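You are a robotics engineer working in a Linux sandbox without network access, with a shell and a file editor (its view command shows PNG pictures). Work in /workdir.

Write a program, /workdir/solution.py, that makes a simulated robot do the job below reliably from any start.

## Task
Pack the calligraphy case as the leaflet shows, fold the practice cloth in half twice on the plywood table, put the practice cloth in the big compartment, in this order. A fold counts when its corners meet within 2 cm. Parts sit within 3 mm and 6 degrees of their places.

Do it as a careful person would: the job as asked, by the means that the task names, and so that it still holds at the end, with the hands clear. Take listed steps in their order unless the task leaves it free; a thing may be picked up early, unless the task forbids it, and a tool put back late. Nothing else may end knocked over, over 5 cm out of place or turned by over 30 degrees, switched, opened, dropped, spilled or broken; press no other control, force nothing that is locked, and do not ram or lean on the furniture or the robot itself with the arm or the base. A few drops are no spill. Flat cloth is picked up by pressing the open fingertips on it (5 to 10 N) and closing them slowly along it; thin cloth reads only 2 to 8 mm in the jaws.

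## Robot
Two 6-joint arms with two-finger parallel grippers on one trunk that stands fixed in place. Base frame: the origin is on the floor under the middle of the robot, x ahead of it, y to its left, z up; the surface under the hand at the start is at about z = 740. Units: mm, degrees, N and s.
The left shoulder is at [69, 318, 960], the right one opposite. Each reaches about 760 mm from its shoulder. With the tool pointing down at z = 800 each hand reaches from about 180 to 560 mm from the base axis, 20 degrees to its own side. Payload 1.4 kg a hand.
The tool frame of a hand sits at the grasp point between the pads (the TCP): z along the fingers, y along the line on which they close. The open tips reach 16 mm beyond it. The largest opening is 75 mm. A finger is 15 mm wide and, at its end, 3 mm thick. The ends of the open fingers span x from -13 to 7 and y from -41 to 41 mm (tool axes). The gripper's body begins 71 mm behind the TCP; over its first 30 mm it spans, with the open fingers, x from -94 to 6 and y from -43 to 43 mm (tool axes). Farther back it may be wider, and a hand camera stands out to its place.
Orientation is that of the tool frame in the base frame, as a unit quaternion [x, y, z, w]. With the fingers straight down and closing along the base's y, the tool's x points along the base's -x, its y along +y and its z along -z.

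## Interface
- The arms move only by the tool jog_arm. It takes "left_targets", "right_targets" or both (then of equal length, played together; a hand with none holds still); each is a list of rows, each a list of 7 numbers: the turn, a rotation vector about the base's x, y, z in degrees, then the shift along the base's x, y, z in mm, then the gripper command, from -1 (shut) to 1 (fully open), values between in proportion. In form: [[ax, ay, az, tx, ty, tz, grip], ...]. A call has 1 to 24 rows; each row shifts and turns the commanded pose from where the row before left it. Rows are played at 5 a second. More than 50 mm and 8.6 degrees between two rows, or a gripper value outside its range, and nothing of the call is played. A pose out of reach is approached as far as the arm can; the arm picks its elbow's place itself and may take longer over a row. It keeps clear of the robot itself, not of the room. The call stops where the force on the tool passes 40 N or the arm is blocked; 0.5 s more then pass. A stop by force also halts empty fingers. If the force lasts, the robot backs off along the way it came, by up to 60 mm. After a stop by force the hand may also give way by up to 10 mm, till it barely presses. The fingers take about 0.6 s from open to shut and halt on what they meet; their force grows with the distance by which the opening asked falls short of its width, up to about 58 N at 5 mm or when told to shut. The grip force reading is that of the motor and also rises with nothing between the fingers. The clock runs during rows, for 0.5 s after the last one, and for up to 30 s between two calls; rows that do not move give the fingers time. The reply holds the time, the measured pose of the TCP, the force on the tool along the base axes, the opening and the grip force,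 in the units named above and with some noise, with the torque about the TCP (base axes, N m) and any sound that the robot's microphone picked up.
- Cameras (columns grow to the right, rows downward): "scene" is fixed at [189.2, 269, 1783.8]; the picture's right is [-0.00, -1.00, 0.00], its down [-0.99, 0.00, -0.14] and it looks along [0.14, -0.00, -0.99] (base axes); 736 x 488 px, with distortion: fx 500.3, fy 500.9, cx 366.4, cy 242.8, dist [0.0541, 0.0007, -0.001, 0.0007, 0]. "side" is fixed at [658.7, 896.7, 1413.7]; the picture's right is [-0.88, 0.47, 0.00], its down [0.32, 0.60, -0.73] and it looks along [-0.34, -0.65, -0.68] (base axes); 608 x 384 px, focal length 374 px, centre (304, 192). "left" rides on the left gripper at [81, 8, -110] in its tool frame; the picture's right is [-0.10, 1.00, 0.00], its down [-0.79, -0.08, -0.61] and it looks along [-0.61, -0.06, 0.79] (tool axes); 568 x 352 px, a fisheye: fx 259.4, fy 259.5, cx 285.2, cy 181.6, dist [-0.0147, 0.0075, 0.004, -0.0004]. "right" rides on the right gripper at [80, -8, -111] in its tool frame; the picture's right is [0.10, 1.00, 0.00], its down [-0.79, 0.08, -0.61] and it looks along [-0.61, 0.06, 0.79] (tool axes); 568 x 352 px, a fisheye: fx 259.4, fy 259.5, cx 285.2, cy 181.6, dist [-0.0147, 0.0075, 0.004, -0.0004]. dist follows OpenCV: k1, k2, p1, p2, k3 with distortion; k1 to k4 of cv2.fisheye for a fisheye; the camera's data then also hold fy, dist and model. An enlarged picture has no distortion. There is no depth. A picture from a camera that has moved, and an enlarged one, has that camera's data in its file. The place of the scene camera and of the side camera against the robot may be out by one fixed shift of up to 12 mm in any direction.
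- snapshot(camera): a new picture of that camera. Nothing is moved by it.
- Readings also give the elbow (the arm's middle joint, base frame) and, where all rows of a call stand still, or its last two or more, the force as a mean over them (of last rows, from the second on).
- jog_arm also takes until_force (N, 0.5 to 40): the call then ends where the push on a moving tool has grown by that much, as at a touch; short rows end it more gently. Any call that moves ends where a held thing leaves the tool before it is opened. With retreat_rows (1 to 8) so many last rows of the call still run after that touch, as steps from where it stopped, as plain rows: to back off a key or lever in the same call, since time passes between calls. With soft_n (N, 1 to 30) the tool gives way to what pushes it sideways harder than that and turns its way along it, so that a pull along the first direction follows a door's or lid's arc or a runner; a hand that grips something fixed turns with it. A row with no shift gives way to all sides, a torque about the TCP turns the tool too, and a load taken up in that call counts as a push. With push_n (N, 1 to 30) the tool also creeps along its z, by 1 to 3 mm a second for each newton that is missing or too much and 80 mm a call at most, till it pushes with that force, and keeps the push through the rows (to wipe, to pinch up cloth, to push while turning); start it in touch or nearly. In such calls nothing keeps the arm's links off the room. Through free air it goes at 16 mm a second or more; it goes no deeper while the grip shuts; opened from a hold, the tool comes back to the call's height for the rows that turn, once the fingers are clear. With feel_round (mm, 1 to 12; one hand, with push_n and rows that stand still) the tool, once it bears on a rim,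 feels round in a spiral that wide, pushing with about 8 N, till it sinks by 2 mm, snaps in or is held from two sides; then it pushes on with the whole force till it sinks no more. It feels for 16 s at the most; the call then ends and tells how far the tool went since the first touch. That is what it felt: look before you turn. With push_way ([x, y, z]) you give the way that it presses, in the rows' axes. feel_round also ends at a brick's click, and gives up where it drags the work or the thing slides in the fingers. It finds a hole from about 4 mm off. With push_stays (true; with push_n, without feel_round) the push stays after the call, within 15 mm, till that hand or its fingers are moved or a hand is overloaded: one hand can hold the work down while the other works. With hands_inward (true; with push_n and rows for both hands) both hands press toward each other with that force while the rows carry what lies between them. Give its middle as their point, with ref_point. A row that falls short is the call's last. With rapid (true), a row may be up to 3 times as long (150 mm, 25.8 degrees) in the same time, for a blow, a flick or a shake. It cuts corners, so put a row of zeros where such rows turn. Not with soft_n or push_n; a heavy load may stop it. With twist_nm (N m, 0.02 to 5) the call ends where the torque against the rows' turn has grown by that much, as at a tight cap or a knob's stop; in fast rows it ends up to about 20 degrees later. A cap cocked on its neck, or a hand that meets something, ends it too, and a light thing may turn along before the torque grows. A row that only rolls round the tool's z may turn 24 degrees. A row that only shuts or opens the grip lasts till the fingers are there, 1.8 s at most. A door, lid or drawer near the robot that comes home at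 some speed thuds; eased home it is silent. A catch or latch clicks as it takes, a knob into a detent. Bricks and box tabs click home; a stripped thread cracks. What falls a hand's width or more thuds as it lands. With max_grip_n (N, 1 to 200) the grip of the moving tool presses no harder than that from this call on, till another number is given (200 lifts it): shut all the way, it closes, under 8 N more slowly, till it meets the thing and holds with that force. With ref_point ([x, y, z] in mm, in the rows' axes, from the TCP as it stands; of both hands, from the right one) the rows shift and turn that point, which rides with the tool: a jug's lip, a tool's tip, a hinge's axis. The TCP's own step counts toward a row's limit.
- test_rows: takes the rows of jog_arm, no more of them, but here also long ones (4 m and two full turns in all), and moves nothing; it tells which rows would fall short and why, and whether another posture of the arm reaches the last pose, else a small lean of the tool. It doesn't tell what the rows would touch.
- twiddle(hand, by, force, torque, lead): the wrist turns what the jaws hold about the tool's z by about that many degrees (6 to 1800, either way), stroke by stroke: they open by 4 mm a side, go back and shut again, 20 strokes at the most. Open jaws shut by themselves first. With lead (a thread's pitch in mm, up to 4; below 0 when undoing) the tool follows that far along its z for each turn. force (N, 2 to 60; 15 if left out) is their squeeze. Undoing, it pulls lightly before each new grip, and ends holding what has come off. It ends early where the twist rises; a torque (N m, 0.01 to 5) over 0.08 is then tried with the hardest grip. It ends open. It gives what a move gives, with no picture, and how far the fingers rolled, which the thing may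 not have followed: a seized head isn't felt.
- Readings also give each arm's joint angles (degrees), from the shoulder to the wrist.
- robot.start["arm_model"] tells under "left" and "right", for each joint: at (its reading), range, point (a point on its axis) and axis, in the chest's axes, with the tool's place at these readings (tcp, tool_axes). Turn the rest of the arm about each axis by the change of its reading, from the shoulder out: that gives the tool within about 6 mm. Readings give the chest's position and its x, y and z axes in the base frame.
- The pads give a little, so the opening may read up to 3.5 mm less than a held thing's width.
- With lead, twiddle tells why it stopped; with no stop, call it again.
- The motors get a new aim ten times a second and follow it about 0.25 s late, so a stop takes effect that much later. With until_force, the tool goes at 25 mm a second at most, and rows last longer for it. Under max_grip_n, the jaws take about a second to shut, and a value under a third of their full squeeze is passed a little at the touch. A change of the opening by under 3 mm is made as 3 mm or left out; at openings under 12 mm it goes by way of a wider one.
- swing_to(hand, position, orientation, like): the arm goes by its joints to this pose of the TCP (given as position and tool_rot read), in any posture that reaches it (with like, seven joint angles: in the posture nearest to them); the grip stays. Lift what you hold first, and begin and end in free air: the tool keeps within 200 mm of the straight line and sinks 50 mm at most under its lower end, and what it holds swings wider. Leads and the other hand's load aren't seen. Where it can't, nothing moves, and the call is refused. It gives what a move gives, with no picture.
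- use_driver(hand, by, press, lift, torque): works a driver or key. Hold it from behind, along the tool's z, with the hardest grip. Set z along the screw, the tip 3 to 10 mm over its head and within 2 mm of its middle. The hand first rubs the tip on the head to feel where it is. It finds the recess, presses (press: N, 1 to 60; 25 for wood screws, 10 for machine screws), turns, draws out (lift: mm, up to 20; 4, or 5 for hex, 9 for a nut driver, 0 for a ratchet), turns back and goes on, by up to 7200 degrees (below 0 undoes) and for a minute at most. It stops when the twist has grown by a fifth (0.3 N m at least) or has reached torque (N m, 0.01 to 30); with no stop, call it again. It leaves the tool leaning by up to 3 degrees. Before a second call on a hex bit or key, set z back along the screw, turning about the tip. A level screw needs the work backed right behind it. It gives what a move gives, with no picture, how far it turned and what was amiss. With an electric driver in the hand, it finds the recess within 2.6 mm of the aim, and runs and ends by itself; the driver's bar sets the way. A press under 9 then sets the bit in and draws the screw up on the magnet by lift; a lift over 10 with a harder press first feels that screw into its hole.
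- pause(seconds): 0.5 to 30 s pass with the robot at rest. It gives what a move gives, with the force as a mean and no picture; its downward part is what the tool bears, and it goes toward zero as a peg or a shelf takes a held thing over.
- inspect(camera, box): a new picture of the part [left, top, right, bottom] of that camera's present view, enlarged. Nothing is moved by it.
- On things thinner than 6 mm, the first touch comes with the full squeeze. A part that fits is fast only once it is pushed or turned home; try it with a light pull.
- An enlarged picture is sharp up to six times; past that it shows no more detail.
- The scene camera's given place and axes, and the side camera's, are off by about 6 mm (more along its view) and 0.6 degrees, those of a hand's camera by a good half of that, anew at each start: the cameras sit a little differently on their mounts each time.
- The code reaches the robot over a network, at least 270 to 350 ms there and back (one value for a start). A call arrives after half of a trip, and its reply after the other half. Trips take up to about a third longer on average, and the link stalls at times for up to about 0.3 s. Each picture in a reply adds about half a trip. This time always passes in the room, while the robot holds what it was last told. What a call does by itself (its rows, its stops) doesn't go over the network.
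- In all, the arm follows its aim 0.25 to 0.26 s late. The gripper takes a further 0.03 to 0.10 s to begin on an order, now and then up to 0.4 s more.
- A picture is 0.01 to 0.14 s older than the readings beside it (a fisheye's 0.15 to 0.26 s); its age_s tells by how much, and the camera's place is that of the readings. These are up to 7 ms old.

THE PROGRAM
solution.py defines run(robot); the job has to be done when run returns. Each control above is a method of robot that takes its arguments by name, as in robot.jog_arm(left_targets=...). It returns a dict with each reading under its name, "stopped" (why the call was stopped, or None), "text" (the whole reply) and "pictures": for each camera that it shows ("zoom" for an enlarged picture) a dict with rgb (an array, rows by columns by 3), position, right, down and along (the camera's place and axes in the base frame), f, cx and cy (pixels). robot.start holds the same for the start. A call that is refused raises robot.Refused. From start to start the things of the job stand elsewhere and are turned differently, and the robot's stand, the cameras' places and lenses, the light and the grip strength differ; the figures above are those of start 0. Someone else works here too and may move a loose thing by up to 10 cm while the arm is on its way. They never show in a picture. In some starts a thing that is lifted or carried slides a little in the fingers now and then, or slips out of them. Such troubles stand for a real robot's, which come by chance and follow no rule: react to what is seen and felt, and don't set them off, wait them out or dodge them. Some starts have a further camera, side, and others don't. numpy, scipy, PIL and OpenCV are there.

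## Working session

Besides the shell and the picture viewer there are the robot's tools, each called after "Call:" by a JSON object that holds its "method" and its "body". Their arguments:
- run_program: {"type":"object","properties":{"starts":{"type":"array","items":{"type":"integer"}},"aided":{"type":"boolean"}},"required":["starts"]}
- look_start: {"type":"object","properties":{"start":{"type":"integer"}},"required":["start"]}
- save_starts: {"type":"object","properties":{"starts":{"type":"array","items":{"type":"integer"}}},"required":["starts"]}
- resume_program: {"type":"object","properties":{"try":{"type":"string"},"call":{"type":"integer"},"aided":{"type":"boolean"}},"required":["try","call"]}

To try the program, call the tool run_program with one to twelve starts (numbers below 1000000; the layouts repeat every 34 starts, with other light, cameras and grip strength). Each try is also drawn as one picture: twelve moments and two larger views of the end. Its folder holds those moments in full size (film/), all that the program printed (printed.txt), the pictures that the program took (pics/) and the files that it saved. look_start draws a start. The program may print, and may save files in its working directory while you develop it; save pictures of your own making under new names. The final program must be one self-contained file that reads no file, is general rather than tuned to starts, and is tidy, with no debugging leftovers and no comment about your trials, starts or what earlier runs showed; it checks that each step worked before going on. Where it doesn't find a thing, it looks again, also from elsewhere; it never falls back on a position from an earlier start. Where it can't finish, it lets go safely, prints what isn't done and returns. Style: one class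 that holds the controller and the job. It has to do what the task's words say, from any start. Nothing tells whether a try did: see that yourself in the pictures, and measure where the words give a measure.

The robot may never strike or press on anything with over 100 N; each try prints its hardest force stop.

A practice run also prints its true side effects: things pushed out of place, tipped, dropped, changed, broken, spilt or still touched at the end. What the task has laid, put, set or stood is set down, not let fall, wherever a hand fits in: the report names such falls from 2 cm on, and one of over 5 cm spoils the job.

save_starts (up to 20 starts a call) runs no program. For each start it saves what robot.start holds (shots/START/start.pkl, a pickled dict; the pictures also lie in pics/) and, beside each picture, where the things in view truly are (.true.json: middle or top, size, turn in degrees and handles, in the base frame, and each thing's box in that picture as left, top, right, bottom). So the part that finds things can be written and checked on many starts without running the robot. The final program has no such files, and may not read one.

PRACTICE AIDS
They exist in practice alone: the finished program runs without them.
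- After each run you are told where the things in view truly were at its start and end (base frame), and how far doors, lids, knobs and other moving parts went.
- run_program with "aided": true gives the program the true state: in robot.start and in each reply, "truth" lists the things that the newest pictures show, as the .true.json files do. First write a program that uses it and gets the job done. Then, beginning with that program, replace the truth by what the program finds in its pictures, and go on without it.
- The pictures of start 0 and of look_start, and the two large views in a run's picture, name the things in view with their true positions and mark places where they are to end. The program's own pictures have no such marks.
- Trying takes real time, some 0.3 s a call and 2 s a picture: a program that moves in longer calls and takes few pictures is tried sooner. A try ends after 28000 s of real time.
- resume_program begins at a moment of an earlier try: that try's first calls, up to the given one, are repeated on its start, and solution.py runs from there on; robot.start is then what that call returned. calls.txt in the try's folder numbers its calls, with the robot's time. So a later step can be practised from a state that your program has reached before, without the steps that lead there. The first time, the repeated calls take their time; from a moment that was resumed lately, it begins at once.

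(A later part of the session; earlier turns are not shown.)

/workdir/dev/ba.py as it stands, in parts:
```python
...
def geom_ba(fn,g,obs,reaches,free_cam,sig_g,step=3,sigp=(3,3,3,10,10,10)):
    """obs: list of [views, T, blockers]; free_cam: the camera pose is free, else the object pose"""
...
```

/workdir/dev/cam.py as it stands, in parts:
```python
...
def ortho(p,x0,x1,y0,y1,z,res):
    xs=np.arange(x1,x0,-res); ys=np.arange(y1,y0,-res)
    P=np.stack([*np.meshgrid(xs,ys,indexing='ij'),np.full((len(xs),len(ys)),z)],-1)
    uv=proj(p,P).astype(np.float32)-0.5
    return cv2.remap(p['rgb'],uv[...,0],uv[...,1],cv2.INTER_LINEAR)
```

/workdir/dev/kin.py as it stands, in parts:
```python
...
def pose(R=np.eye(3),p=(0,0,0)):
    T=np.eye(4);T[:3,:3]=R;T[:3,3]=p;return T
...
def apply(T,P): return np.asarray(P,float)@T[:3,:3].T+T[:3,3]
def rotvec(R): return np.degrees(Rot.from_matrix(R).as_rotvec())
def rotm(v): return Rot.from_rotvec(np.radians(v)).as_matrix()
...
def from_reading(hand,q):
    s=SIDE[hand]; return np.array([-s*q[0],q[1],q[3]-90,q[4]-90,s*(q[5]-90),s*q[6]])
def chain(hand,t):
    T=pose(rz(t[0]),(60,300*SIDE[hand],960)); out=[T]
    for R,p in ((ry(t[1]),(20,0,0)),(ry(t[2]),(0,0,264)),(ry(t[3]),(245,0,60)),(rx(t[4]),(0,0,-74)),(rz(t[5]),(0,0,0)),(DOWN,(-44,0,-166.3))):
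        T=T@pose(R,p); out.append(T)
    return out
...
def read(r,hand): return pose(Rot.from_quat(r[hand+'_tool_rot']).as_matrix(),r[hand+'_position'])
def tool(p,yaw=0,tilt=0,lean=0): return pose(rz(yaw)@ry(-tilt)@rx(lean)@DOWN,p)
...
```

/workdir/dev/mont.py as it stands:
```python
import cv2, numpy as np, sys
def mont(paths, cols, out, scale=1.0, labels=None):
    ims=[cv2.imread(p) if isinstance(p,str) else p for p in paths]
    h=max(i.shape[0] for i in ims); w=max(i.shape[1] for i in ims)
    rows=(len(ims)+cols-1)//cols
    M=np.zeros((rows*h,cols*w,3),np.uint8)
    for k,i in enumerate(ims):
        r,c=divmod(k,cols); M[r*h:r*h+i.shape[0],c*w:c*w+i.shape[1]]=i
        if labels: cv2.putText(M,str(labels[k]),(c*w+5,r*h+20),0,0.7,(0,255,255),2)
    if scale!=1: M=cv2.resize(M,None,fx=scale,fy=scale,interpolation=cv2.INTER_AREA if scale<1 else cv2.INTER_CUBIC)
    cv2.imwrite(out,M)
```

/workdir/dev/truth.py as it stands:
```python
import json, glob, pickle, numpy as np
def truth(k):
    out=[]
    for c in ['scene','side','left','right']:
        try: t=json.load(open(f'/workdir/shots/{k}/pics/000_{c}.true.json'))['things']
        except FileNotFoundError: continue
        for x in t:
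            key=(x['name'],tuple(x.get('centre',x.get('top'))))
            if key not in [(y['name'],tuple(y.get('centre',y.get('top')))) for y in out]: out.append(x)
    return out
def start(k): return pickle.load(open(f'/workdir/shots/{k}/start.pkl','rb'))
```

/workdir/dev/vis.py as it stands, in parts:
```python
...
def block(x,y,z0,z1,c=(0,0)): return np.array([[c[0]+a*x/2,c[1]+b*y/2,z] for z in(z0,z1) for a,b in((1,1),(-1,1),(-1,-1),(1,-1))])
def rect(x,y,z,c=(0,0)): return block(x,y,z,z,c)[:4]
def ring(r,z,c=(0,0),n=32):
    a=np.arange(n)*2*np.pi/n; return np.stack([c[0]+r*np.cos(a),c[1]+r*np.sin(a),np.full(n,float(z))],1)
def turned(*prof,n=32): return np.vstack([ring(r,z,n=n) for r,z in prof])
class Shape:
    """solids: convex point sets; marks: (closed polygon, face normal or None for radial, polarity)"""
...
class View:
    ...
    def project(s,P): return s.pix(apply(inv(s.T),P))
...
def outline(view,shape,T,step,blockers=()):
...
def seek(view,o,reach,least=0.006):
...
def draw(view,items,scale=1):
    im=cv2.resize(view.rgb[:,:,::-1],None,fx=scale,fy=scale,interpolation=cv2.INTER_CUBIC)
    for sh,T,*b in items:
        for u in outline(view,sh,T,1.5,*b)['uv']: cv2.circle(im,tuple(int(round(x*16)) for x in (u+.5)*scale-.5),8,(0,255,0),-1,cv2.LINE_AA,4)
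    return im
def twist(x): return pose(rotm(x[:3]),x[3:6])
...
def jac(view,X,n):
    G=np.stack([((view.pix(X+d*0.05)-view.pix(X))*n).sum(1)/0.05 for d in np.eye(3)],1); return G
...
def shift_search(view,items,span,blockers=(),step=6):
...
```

View /workdir/view/a.png

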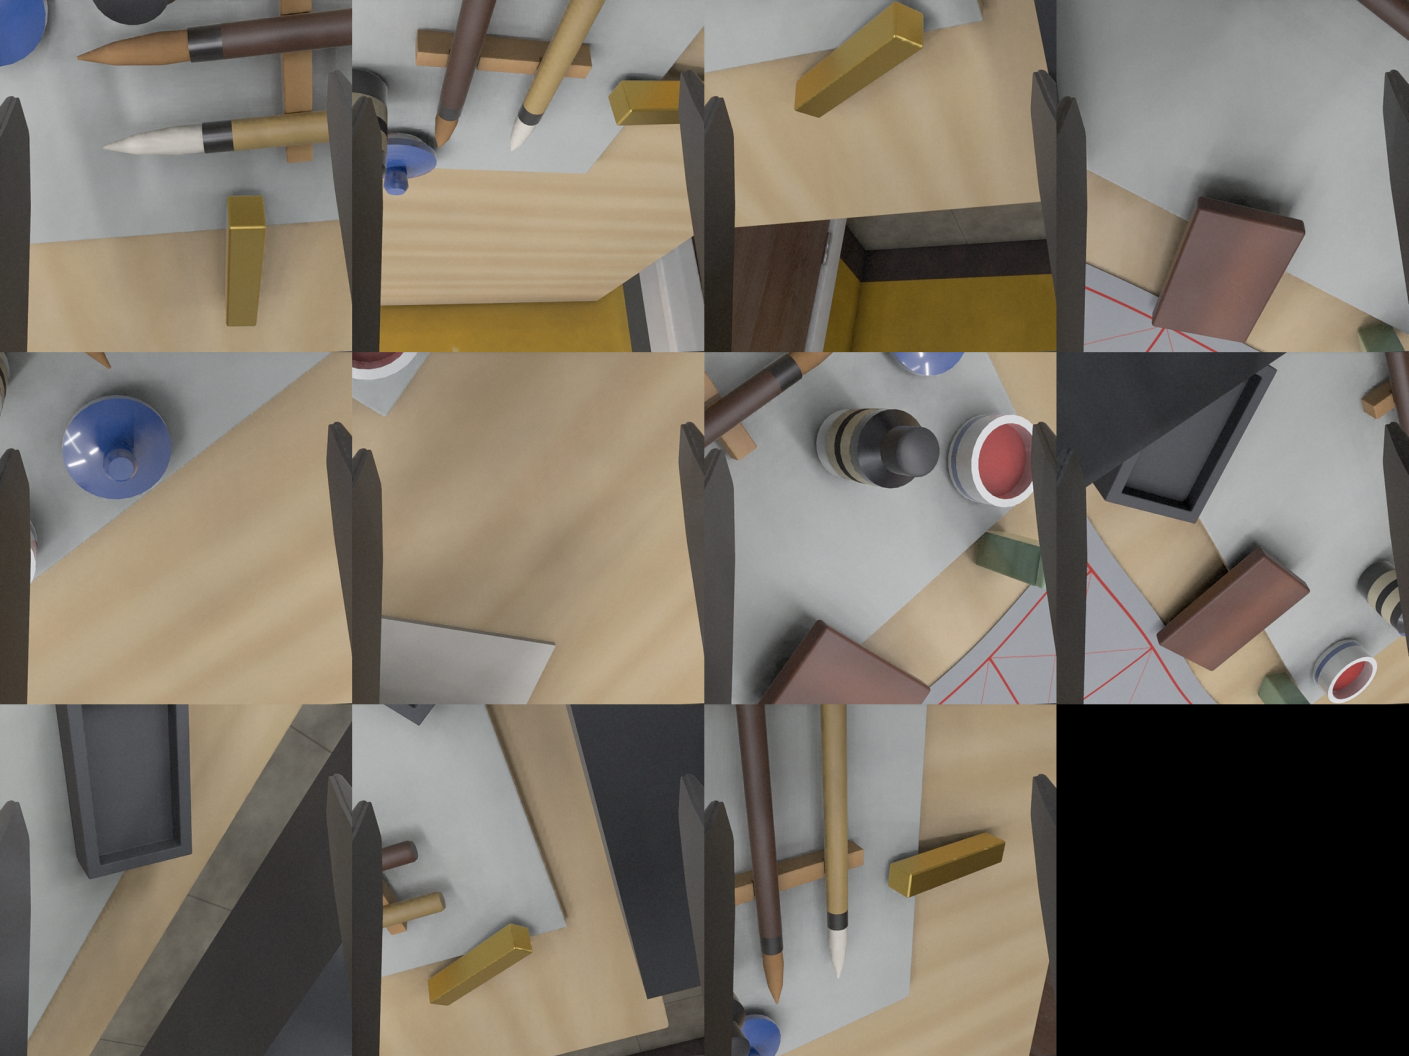

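```bash
cd /workdir; python3 -c "
import sys,pickle; sys.path.insert(0,'dev')
from ba import *
d=pickle.load(open('runs/007_start18/grip.pkl','rb'))
L=d[30:]
for i in range(10,16):
    r=L[i][3]; print(i,L[i][1],L[i][4]['centre'],r['left_position'],from_reading('left',r['left_joint angles']),r['stopped'],[k for k in r if not k.startswith(('left_','right_','chest'))][3:])
print(L[12][3]['text'][-600:]);print(L[13][3]['text'][-600:])
# stiffness
for s in (0,27):
  cc,D=pickle.load(open(f'runs/006_start{s}/cal.pkl','rb'))
  for h in SIDE:
    A=[];B=[]
    for x in D:
      if x[0]==h:
        t=ik(h,read(x[2],h)); C=chain(h,t); F=np.array(x[2][h+'_contact_force']); M=np.array(x[2][h+'_ft_torque']); p=C[-1][:3,3]
        tau=[C[j][:3,a]@(M+np.cross((p-C[j][:3,3])/1000,F)) for j,a in enumerate([2,1,1,1,0,2])]
        A.append(tau);B.append(ik(h,x[3])-t)
    A=np.array(A);B=np.array(B); k=(A*B).sum(0)/(B*B).sum(0); print(s,h,'Nm/deg',k.round(3),'res deg',((A-k*B).std(0)/k),'band',np.abs(B).mean(0),np.abs(B).max(0))
"
```

```text
10 brass paperweight [420.0, 515.0, 755.0] [336.0, 441.2, 869.9] [ 31.8   9.8  29.3 -51.8  -1.   31.5] None ["left joints allow a turn about the tool's z of", 'truth', 'pictures']
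11 brass paperweight [420.0, 515.0, 755.0] [430.1, 572.5, 882.8] [ 29.8  60.4 -52.3  -6.1   9.5 -35.9] None ["left joints allow a turn about the tool's z of", 'truth', 'pictures']
12 ink stone [229.0, 269.0, 760.0] [254.6, 229.8, 871.8] [  0.2  -5.   47.6 -36.7  -9.5  90.3] None ["left joints allow a turn about the tool's z of", 'truth', 'pictures']
13 ink stone [229.0, 269.0, 760.0] [275.1, 341.5, 871.4] [ -4.7   3.9  38.8 -38.9  10.2 -42.8] None ["left joints allow a turn about the tool's z of", 'truth', 'pictures']
14 black ink bottle [436.0, 343.0, 782.0] [476.6, 308.3, 875.2] [ 10.9  37.5  -9.1 -23.7  -9.6  95.8] None ["left joints allow a turn about the tool's z of", 'truth', 'pictures']
15 black ink bottle [436.0, 343.0, 782.0] [378.9, 340.3, 870.7] [ 11.9  12.6  25.7 -50.8  -2.3  26.9] None ["left joints allow a turn about the tool's z of", 'truth', 'pictures']
t_joint angles: [-0.2, -5.0, 0.0, 137.6, 53.3, 80.5, 90.3]
left_elbow: [56.9, 299.8, 1222.8]
right_position: [157.4, -565.0, 995.2]
right_tool_rot: [0.57, 0.821, -0.01, 0.019]
right_contact_force: [-1.5, 1.1, -1.3]
right_mean force: [-0.69, 1.35, -0.23]
right_ft_torque: [-0.01, -0.02, 0.03]
right_finger_gap: 75.0
right_gripper_force: 0.0
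right_joint angles: [-69.9, 9.7, 0.0, 90.2, 77.6, 89.7, -0.3]
right_elbow: [81.9, -361.1, 1220.0]
left joints allow a turn about the tool's z of: [230.0, -20.0]
chest position: [-0.0, -0.1, 960.2]
chest axes: [[1.0, 0.0, 0.0], [0.0, 1.0, 0.0], [0.0, 0.0, 1.0]]
ft_joint angles: [4.7, 3.9, 0.0, 128.8, 51.1, 100.2, -42.8]
left_elbow: [97.6, 296.9, 1223.1]
right_position: [157.4, -565.0, 995.1]
right_tool_rot: [0.57, 0.821, -0.01, 0.019]
right_contact_force: [-0.6, 0.1, 0.0]
right_mean force: [-0.46, 1.41, -0.45]
right_ft_torque: [-0.01, -0.07, 0.05]
right_finger_gap: 75.0
right_gripper_force: 0.1
right_joint angles: [-69.9, 9.7, 0.0, 90.2, 77.6, 89.7, -0.3]
right_elbow: [81.9, -361.1, 1220.0]
left joints allow a turn about the tool's z of: [70.0, -170.0]
chest position: [-0.0, -0.1, 960.2]
chest axes: [[1.0, 0.0, 0.0], [0.0, 1.0, 0.0], [0.0, 0.0, 1.0]]
0 left Nm/deg [-0.3   0.55 -2.37  1.08 -0.04 -0.05] res deg [-1.02  1.44 -0.53  1.64 -2.15 -5.43] band [0.2  1.32 0.8  0.83 0.82 1.56] [0.4  1.92 1.7  2.52 1.91 2.31]
0 right Nm/deg [-0.68  0.43 -2.46  0.89 -0.1  -0.04] res deg [-0.5   1.4  -0.36  1.33 -1.83 -5.85] band [0.32 1.14 0.73 0.93 0.79 1.7 ] [0.62 1.87 1.33 2.28 1.78 2.56]
27 left Nm/deg [-0.42  0.34 -2.25  0.75 -0.09 -0.04] res deg [-0.97  2.51 -0.63  2.38 -2.15 -6.28] band [0.3  1.29 0.69 0.85 0.87 1.65] [0.93 1.97 1.91 1.83 1.68 2.75]
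27 right Nm/deg [-0.84  0.48 -2.04  0.64 -0.01 -0.06] res deg [ -0.45   1.14  -0.67   2.17 -14.25  -3.58] band [0.29 1.07 0.72 0.97 0.93 1.81] [0.63 1.9  1.92 3.91 1.81 2.69]
```

```bash
cd /workdir; python3 -c "
import sys,pickle; sys.path.insert(0,'dev')
from ba import *
d=pickle.load(open('runs/007_start18/grip.pkl','rb'))
for (yaw,tilt,lean),x in zip([(0,0,0),(-60,0,0),(90,0,0),(-30,60,0),(40,70,0),(0,10,-50),(0,10,50)],d[16:30:2]):
    B=tool([400,430,930],yaw+20,tilt,lean); r=x[3]; M=read(r,'left'); print(M[:3,3]-B[:3,3],rotvec(M[:3,:3]@B[:3,:3].T),ik('left',B),ik('left',M),r['stopped'])
for x in d[30:42]:
    r=x[3]; print(r['time_s'],r['left_position'],ik('left',read(r,'left')),[l for l in r['text'].split('\n') if not l.startswith(('left_','right_','chest','time','left joints'))])
"; sed -n '58,64p' runs/007_start18/calls.txt
```

```text
[-4.7 -1.8  3. ] [-0.13  0.09 -0.55] [ 20.82  31.07 -13.72 -17.36  -0.    -0.82] [ 20.8   29.94 -12.64 -17.17  -0.09  -1.35] None
[ 0.1  2.1 -6.1] [-0.44  1.14  0.99] [ 15.23  26.18  -6.36 -19.82  -0.   -55.23] [ 15.64  27.81  -7.26 -19.34  -0.13 -54.65] None
[ 1.7 -2.4 -4.6] [-0.46  0.74 -1.04] [ 27.8   21.69   0.05 -21.74  -0.    82.2 ] [ 27.36  22.91  -0.57 -21.47  -0.06  81.61] None
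[ 0.8 -1.3 -3.3] [-0.46  1.09  0.4 ] [ 34.52  -6.55  49.87 -94.33 -37.39 -26.18] [ 33.96  -5.92  49.42 -93.67 -36.5  -25.64] None
[ 2.7 -0.6  5.2] [ 0.03 -0.29 -0.64] [   1.64   -2.51   53.71 -106.44   53.13   29.04] [   1.66   -3.12   53.17 -106.11   52.59   28.38] None
[-2.7 -1.1  2.3] [ 1.25  0.13 -0.04] [ 38.92  37.55 -11.37 -13.46 -49.54 -29.48] [ 38.74  36.   -10.09 -14.29 -48.54 -28.93] None
[ 0.2 -1.1 -3.6] [-0.99  0.79 -0.28] [  2.64  36.14  -9.18 -16.05  49.86  27.12] [  2.71  36.64  -9.37 -16.14  48.99  26.31] None
93.2 [430.6, 366.1, 838.1] [ 16.16  32.87   5.03 -36.61   0.74  71.9 ] []
97.1 [292.8, 379.0, 844.3] [ 18.5   -9.35  56.53 -71.34   0.55   0.69] []
101.0 [394.3, 471.8, 847.3] [ 20.75  30.29   6.91 -37.85   0.15 -71.68] []
108.5 [289.3, 440.1, 842.9] [ 40.35  10.89  35.54 -45.43   0.18  73.48] []
111.1 [208.6, 401.7, 875.7] [ 41.9  -23.27  56.7  -47.86   0.7   35.56] ["left hand out of reach, approached as far as the arm can: row 6 (row 6: the arm would meet the robot's body; short by 9.0 mm and 4.0 degrees)"]
115.0 [255.1, 538.0, 872.5] [ 41.02  24.05  12.71 -31.96   9.66 -33.  ] []
119.9 [482.4, 344.2, 876.0] [ 15.77  37.9   -9.82 -24.48 -10.18  98.35] []
124.1 [345.0, 363.3, 870.5] [ 17.63   6.16  33.41 -52.41  -1.84  28.02] []
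128.0 [453.4, 449.9, 876.4] [ 13.44  48.36 -28.12 -16.46   9.77 -37.  ] []
134.2 [487.0, 460.9, 862.9] [ 29.69  47.19 -22.81 -19.4  -10.15 101.84] []
138.2 [336.0, 441.2, 869.9] [ 31.86   9.84  29.26 -51.73  -0.96  31.5 ] []
142.1 [430.1, 572.5, 882.8] [ 29.75  60.39 -52.23  -6.09   9.52 -35.91] []
58 93.6 s inspect
59 97.1 s jog_arm
60 97.5 s inspect
61 101.0 s jog_arm
62 101.4 s inspect
63 107.3 s jog_arm
64 108.5 s jog_arm
```

```bash
cd /workdir
python3 -c "
import sys; sys.path.insert(0,'dev')
from truth import *; from cam import *; from mont import *
ims=[]
for k in range(34):
    T={x['name']:x for x in truth(k)}; c=np.array(T['calligraphy case']['centre'])
    if 'calligraphy leaflet' in T: l=T['calligraphy leaflet']; print(k,l['centre']-c,l['yaw'],end='; ')
    p=start(k)['pictures']['scene']
    ims.append(ortho(p,c[0]-220,c[0]+500,c[1]-250,c[1]+950,740,4.8)[:,:,::-1])
mont(ims,6,'view/a.png',labels=range(34))
"
```

```text
6 [326. 280. 120.] -83.0; 7 [274. 225. 120.] -100.0; 9 [310. 342. 120.] -88.0; 11 [324. 391. 120.] -84.0; 17 [300. 283. 120.] -94.0; 18 [310. 246. 120.] -73.0; 19 [307. 210. 120.] -83.0; 20 [283. 288. 120.] -97.0; 22 [323. 217. 120.] -98.0; 23 [331. 310. 120.] -95.0; 25 [317. 257. 120.] -93.0; 28 [310. 226. 120.] -86.0; 
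```

View /workdir/view/a.png

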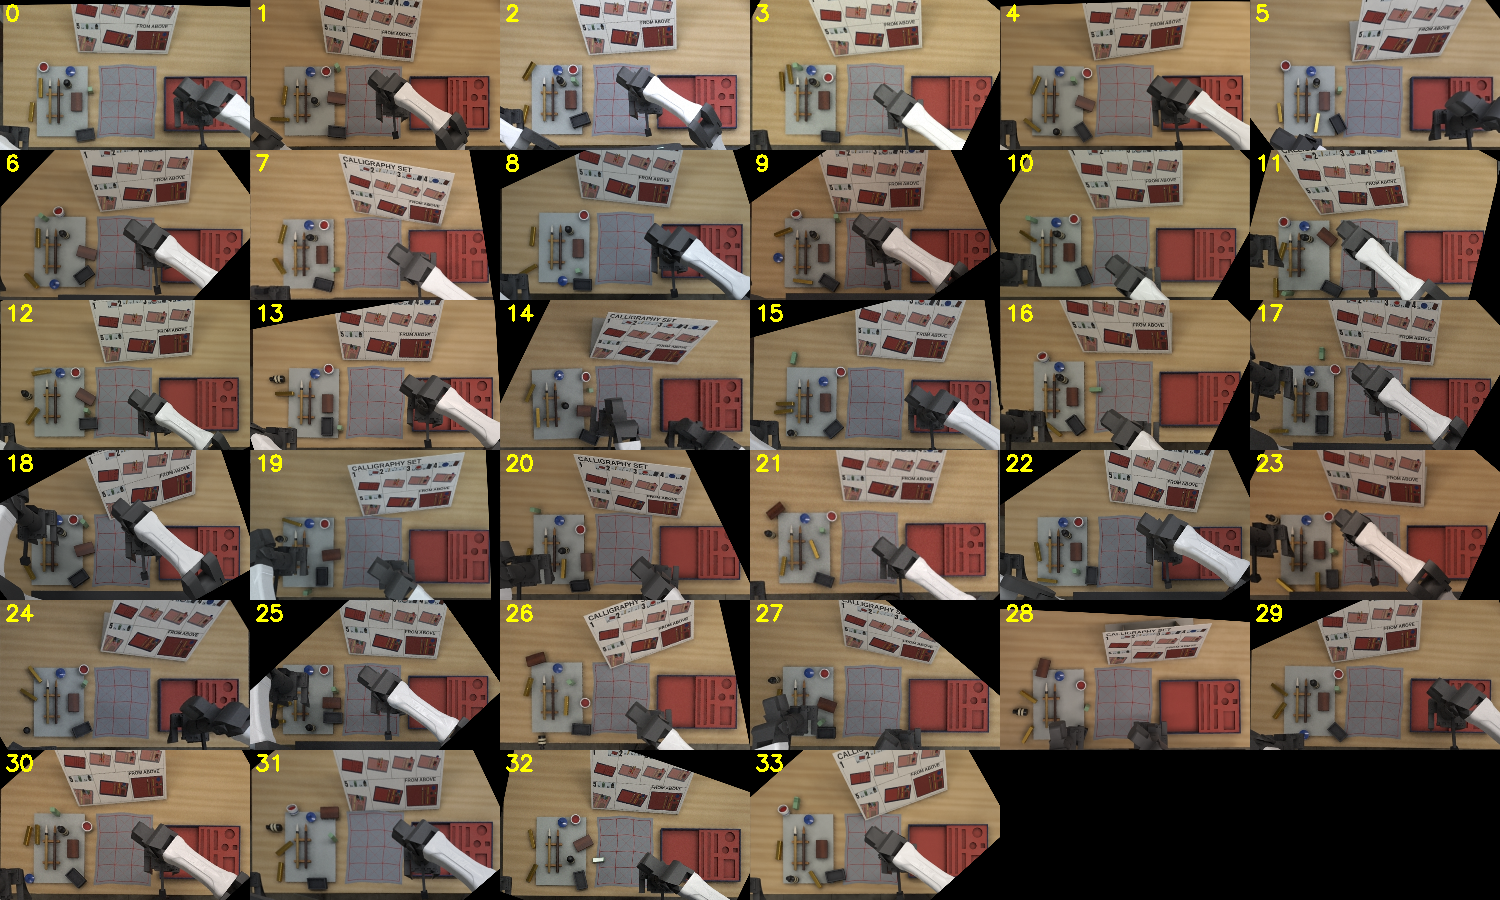

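```bash
cd /workdir/dev; cat > t6.py <<'E'
from ba import *
from mont import mont
UP=np.array([0,0,1.])
def alongx(P): return np.c_[P[:,2],P[:,1],6-P[:,0]]
FN={
'seal paste pot':(lambda g:([turned((g[0],0),(g[1],22))],[(ring(g[2],22),UP,0),(ring(g[1],g[3]),None,0),(ring(g[1],g[4]),None,0)]),[23,23,18,4,9],22),
'paste pot cover':(lambda g:([turned((g[0],0),(g[0],g[1])),turned((g[2],g[1]),(g[2],g[3]),(g[4],g[5])),turned((g[4],g[5]),(g[6],g[7]),(g[8],29))],[]),[17,8,23,11,6,15,7,26,5],29),
'black ink bottle':(lambda g:([turned((g[0],0),(g[0],g[1]),(g[2],g[3])),turned((g[4],g[3]),(g[4],66))],[(ring(g[0],z),None,0) for z in g[5:9]]),[16,44,9,52,9.5,14,24,30,40],66),
'stone seal':(lambda g:([block(g[0],g[0],0,g[1]),block(g[2],g[2],g[1]+1,56)],[]),[20,50,20],56),
'ink stone':(lambda g:([block(g[0],g[1],0,22)],[(rect(g[2],g[3],22),UP,0)]),[85,52,73,40],22),
'ink stone cover':(lambda g:([block(g[0],g[1],g[2],17),block(g[3],g[4],0,g[2])],[]),[85,52,9,71,38],17),
'brass paperweight':(lambda g:([block(g[0],g[1],0,g[2])],[]),[90,16,18],18)}
D=[x for s in(15,31) for x in pickle.load(open(f'../runs/005_start{s}/survey.pkl','rb'))]
rng=np.random.default_rng(0); ims=[]
for name,(fn,g0,H) in FN.items():
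    g0=np.array(g0,float); sh=Shape(*fn(g0)); obs=[]
    for cam,n,p,c in D:
        if n=='full': tr=c
        if n!=name: continue
        t=[x for x in tr if x['name']==n and np.allclose(x['centre'],c)][0]; best=None
        v=View(p)
        for k in range(14):
            a=rng.uniform(0,360) if t['tilt']<80 else t['yaw']+90*k
            R=rotm(t['tilt']*np.array([np.cos(np.radians(a)),np.sin(np.radians(a)),0]))@rz(t['yaw']+90)
            T=pose(R,c-R@[0,0,H/2]); v.T=v.given.copy(); shift_search(v,[(sh,T)],60,step=3)
            T=v.given@inv(v.T)@T; v.T=v.given.copy(); ob=[[v],T,[]]
            for reach in(8,6,4,3,2):
                o=outline(v,sh,T,2); off,w=seek(v,o,reach); C=inv(v.T)@T; G=jac(v,apply(C,o['P']),o['n'])@C[:3,:3]
                J=np.hstack([np.radians(np.cross(o['P'],G)),G]); w=w/(1+(off/reach*2)**2)
                T=T@twist(np.linalg.solve((J.T*w)@J+np.eye(6)*0.3,(J.T*w)@off))
            q=((np.abs(off)<1)*np.minimum(w*2,1)).mean()
            if best is None or q>best[0]: best=(q,T)
            if t['tilt']==0 and k>1: break
        obs.append([[v],best[1],[]])
    g=geom_ba(fn,g0,obs,[5,5,4,4,3,3,2,2,2],False,2.,step=1.5,sigp=(3,3,3,.7,.7,.7)); print(name,g)
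    sh=Shape(*fn(g))
    for o in obs[:4]:
        v=o[0][0]; u=v.project(apply(o[1],[0,0,H/2])).astype(int); im=np.pad(draw(v,[(sh,o[1])]),((130,130),(130,130),(0,0)))
        ims.append(im[u[1]+10:u[1]+250,u[0]+10:u[0]+250])
mont(ims,7,'../view/a.png',0.9)
E
python3 t6.py
```

```text
inl 0.853 rms 0.356
seal paste pot [22.6  23.12 18.91  4.71  8.75]
inl 0.939 rms 0.287
paste pot cover [16.58  6.72 22.99 10.73  5.97 15.85  7.25 25.55  5.07]
inl 0.869 rms 0.402
black ink bottle [15.86 45.71  9.05 52.79  9.41 13.88 23.39 29.24 39.03]
inl 0.747 rms 0.454
stone seal [19.51 50.66 20.01]
inl 0.978 rms 0.324
ink stone [85.05 51.86 73.53 40.54]
inl 0.926 rms 0.3
ink stone cover [85.02 51.82  8.52 71.   38.  ]
inl 0.965 rms 0.283
brass paperweight [90.81 15.29 17.51]
```

View /workdir/view/a.png

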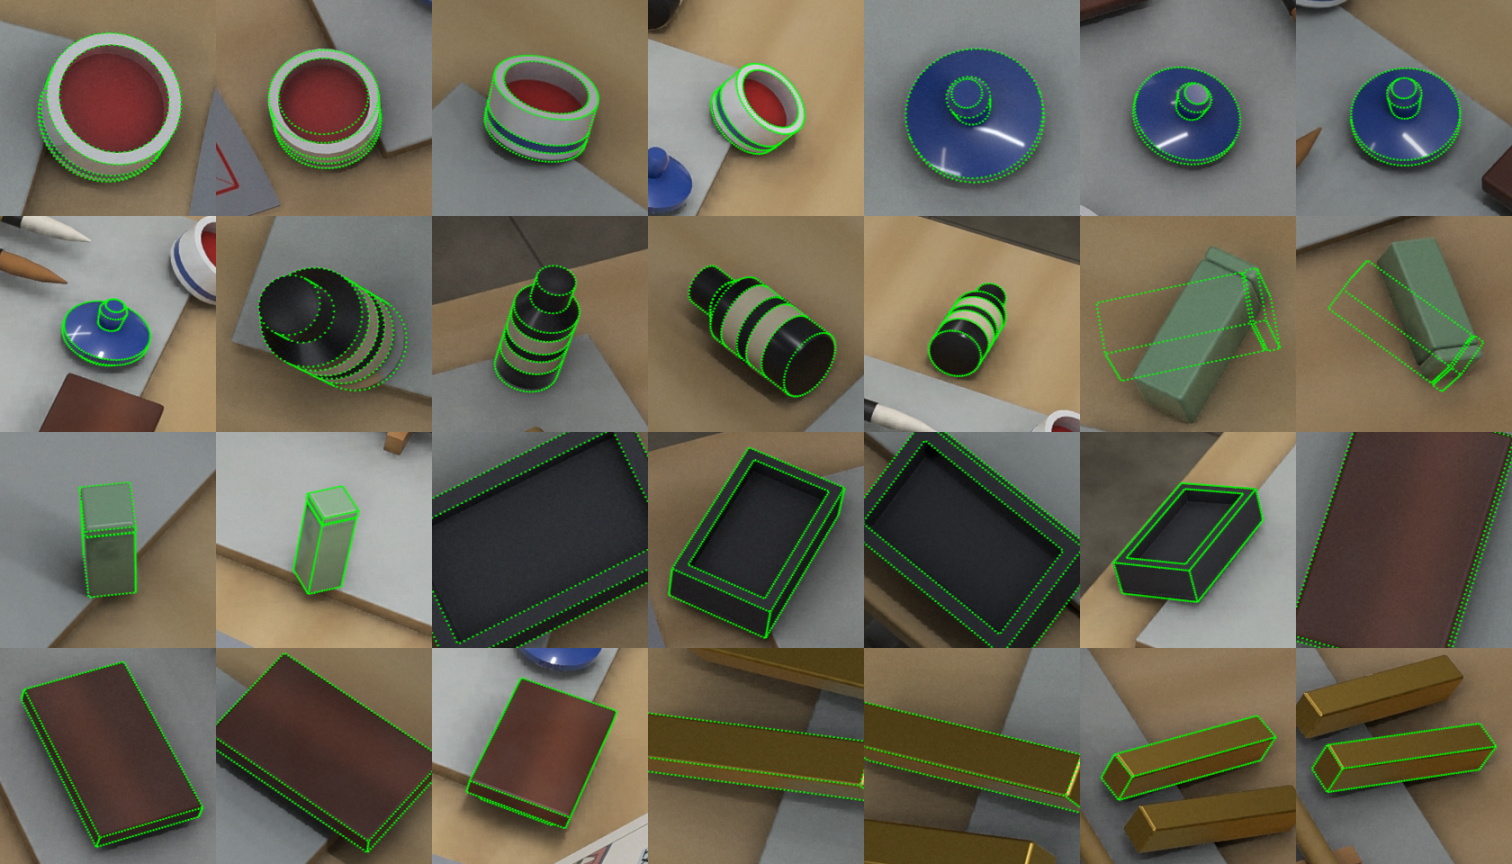

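```bash
cd /workdir && ls && ls dev runs && wc -l dev/*.py
```

```text
dev
pics
runs
shots
solution.py
start0
view
dev:
V.pkl
V2.pkl
__pycache__
ba.py
cam.py
fitcase.py
kin.py
mont.py
o.txt
t1.py
t2.py
t3.py
t4.py
t5.py
t6.py
truth.py
vis.py

runs:
003_start1
004_start15
004_start31
005_start15
005_start31
006_start0
006_start27
007_start18
   40 dev/ba.py
   25 dev/cam.py
   33 dev/fitcase.py
   49 dev/kin.py
   11 dev/mont.py
   17 dev/t1.py
   27 dev/t2.py
   33 dev/t3.py
   14 dev/t4.py
   26 dev/t5.py
   40 dev/t6.py
   11 dev/truth.py
  115 dev/vis.py
  441 total
```

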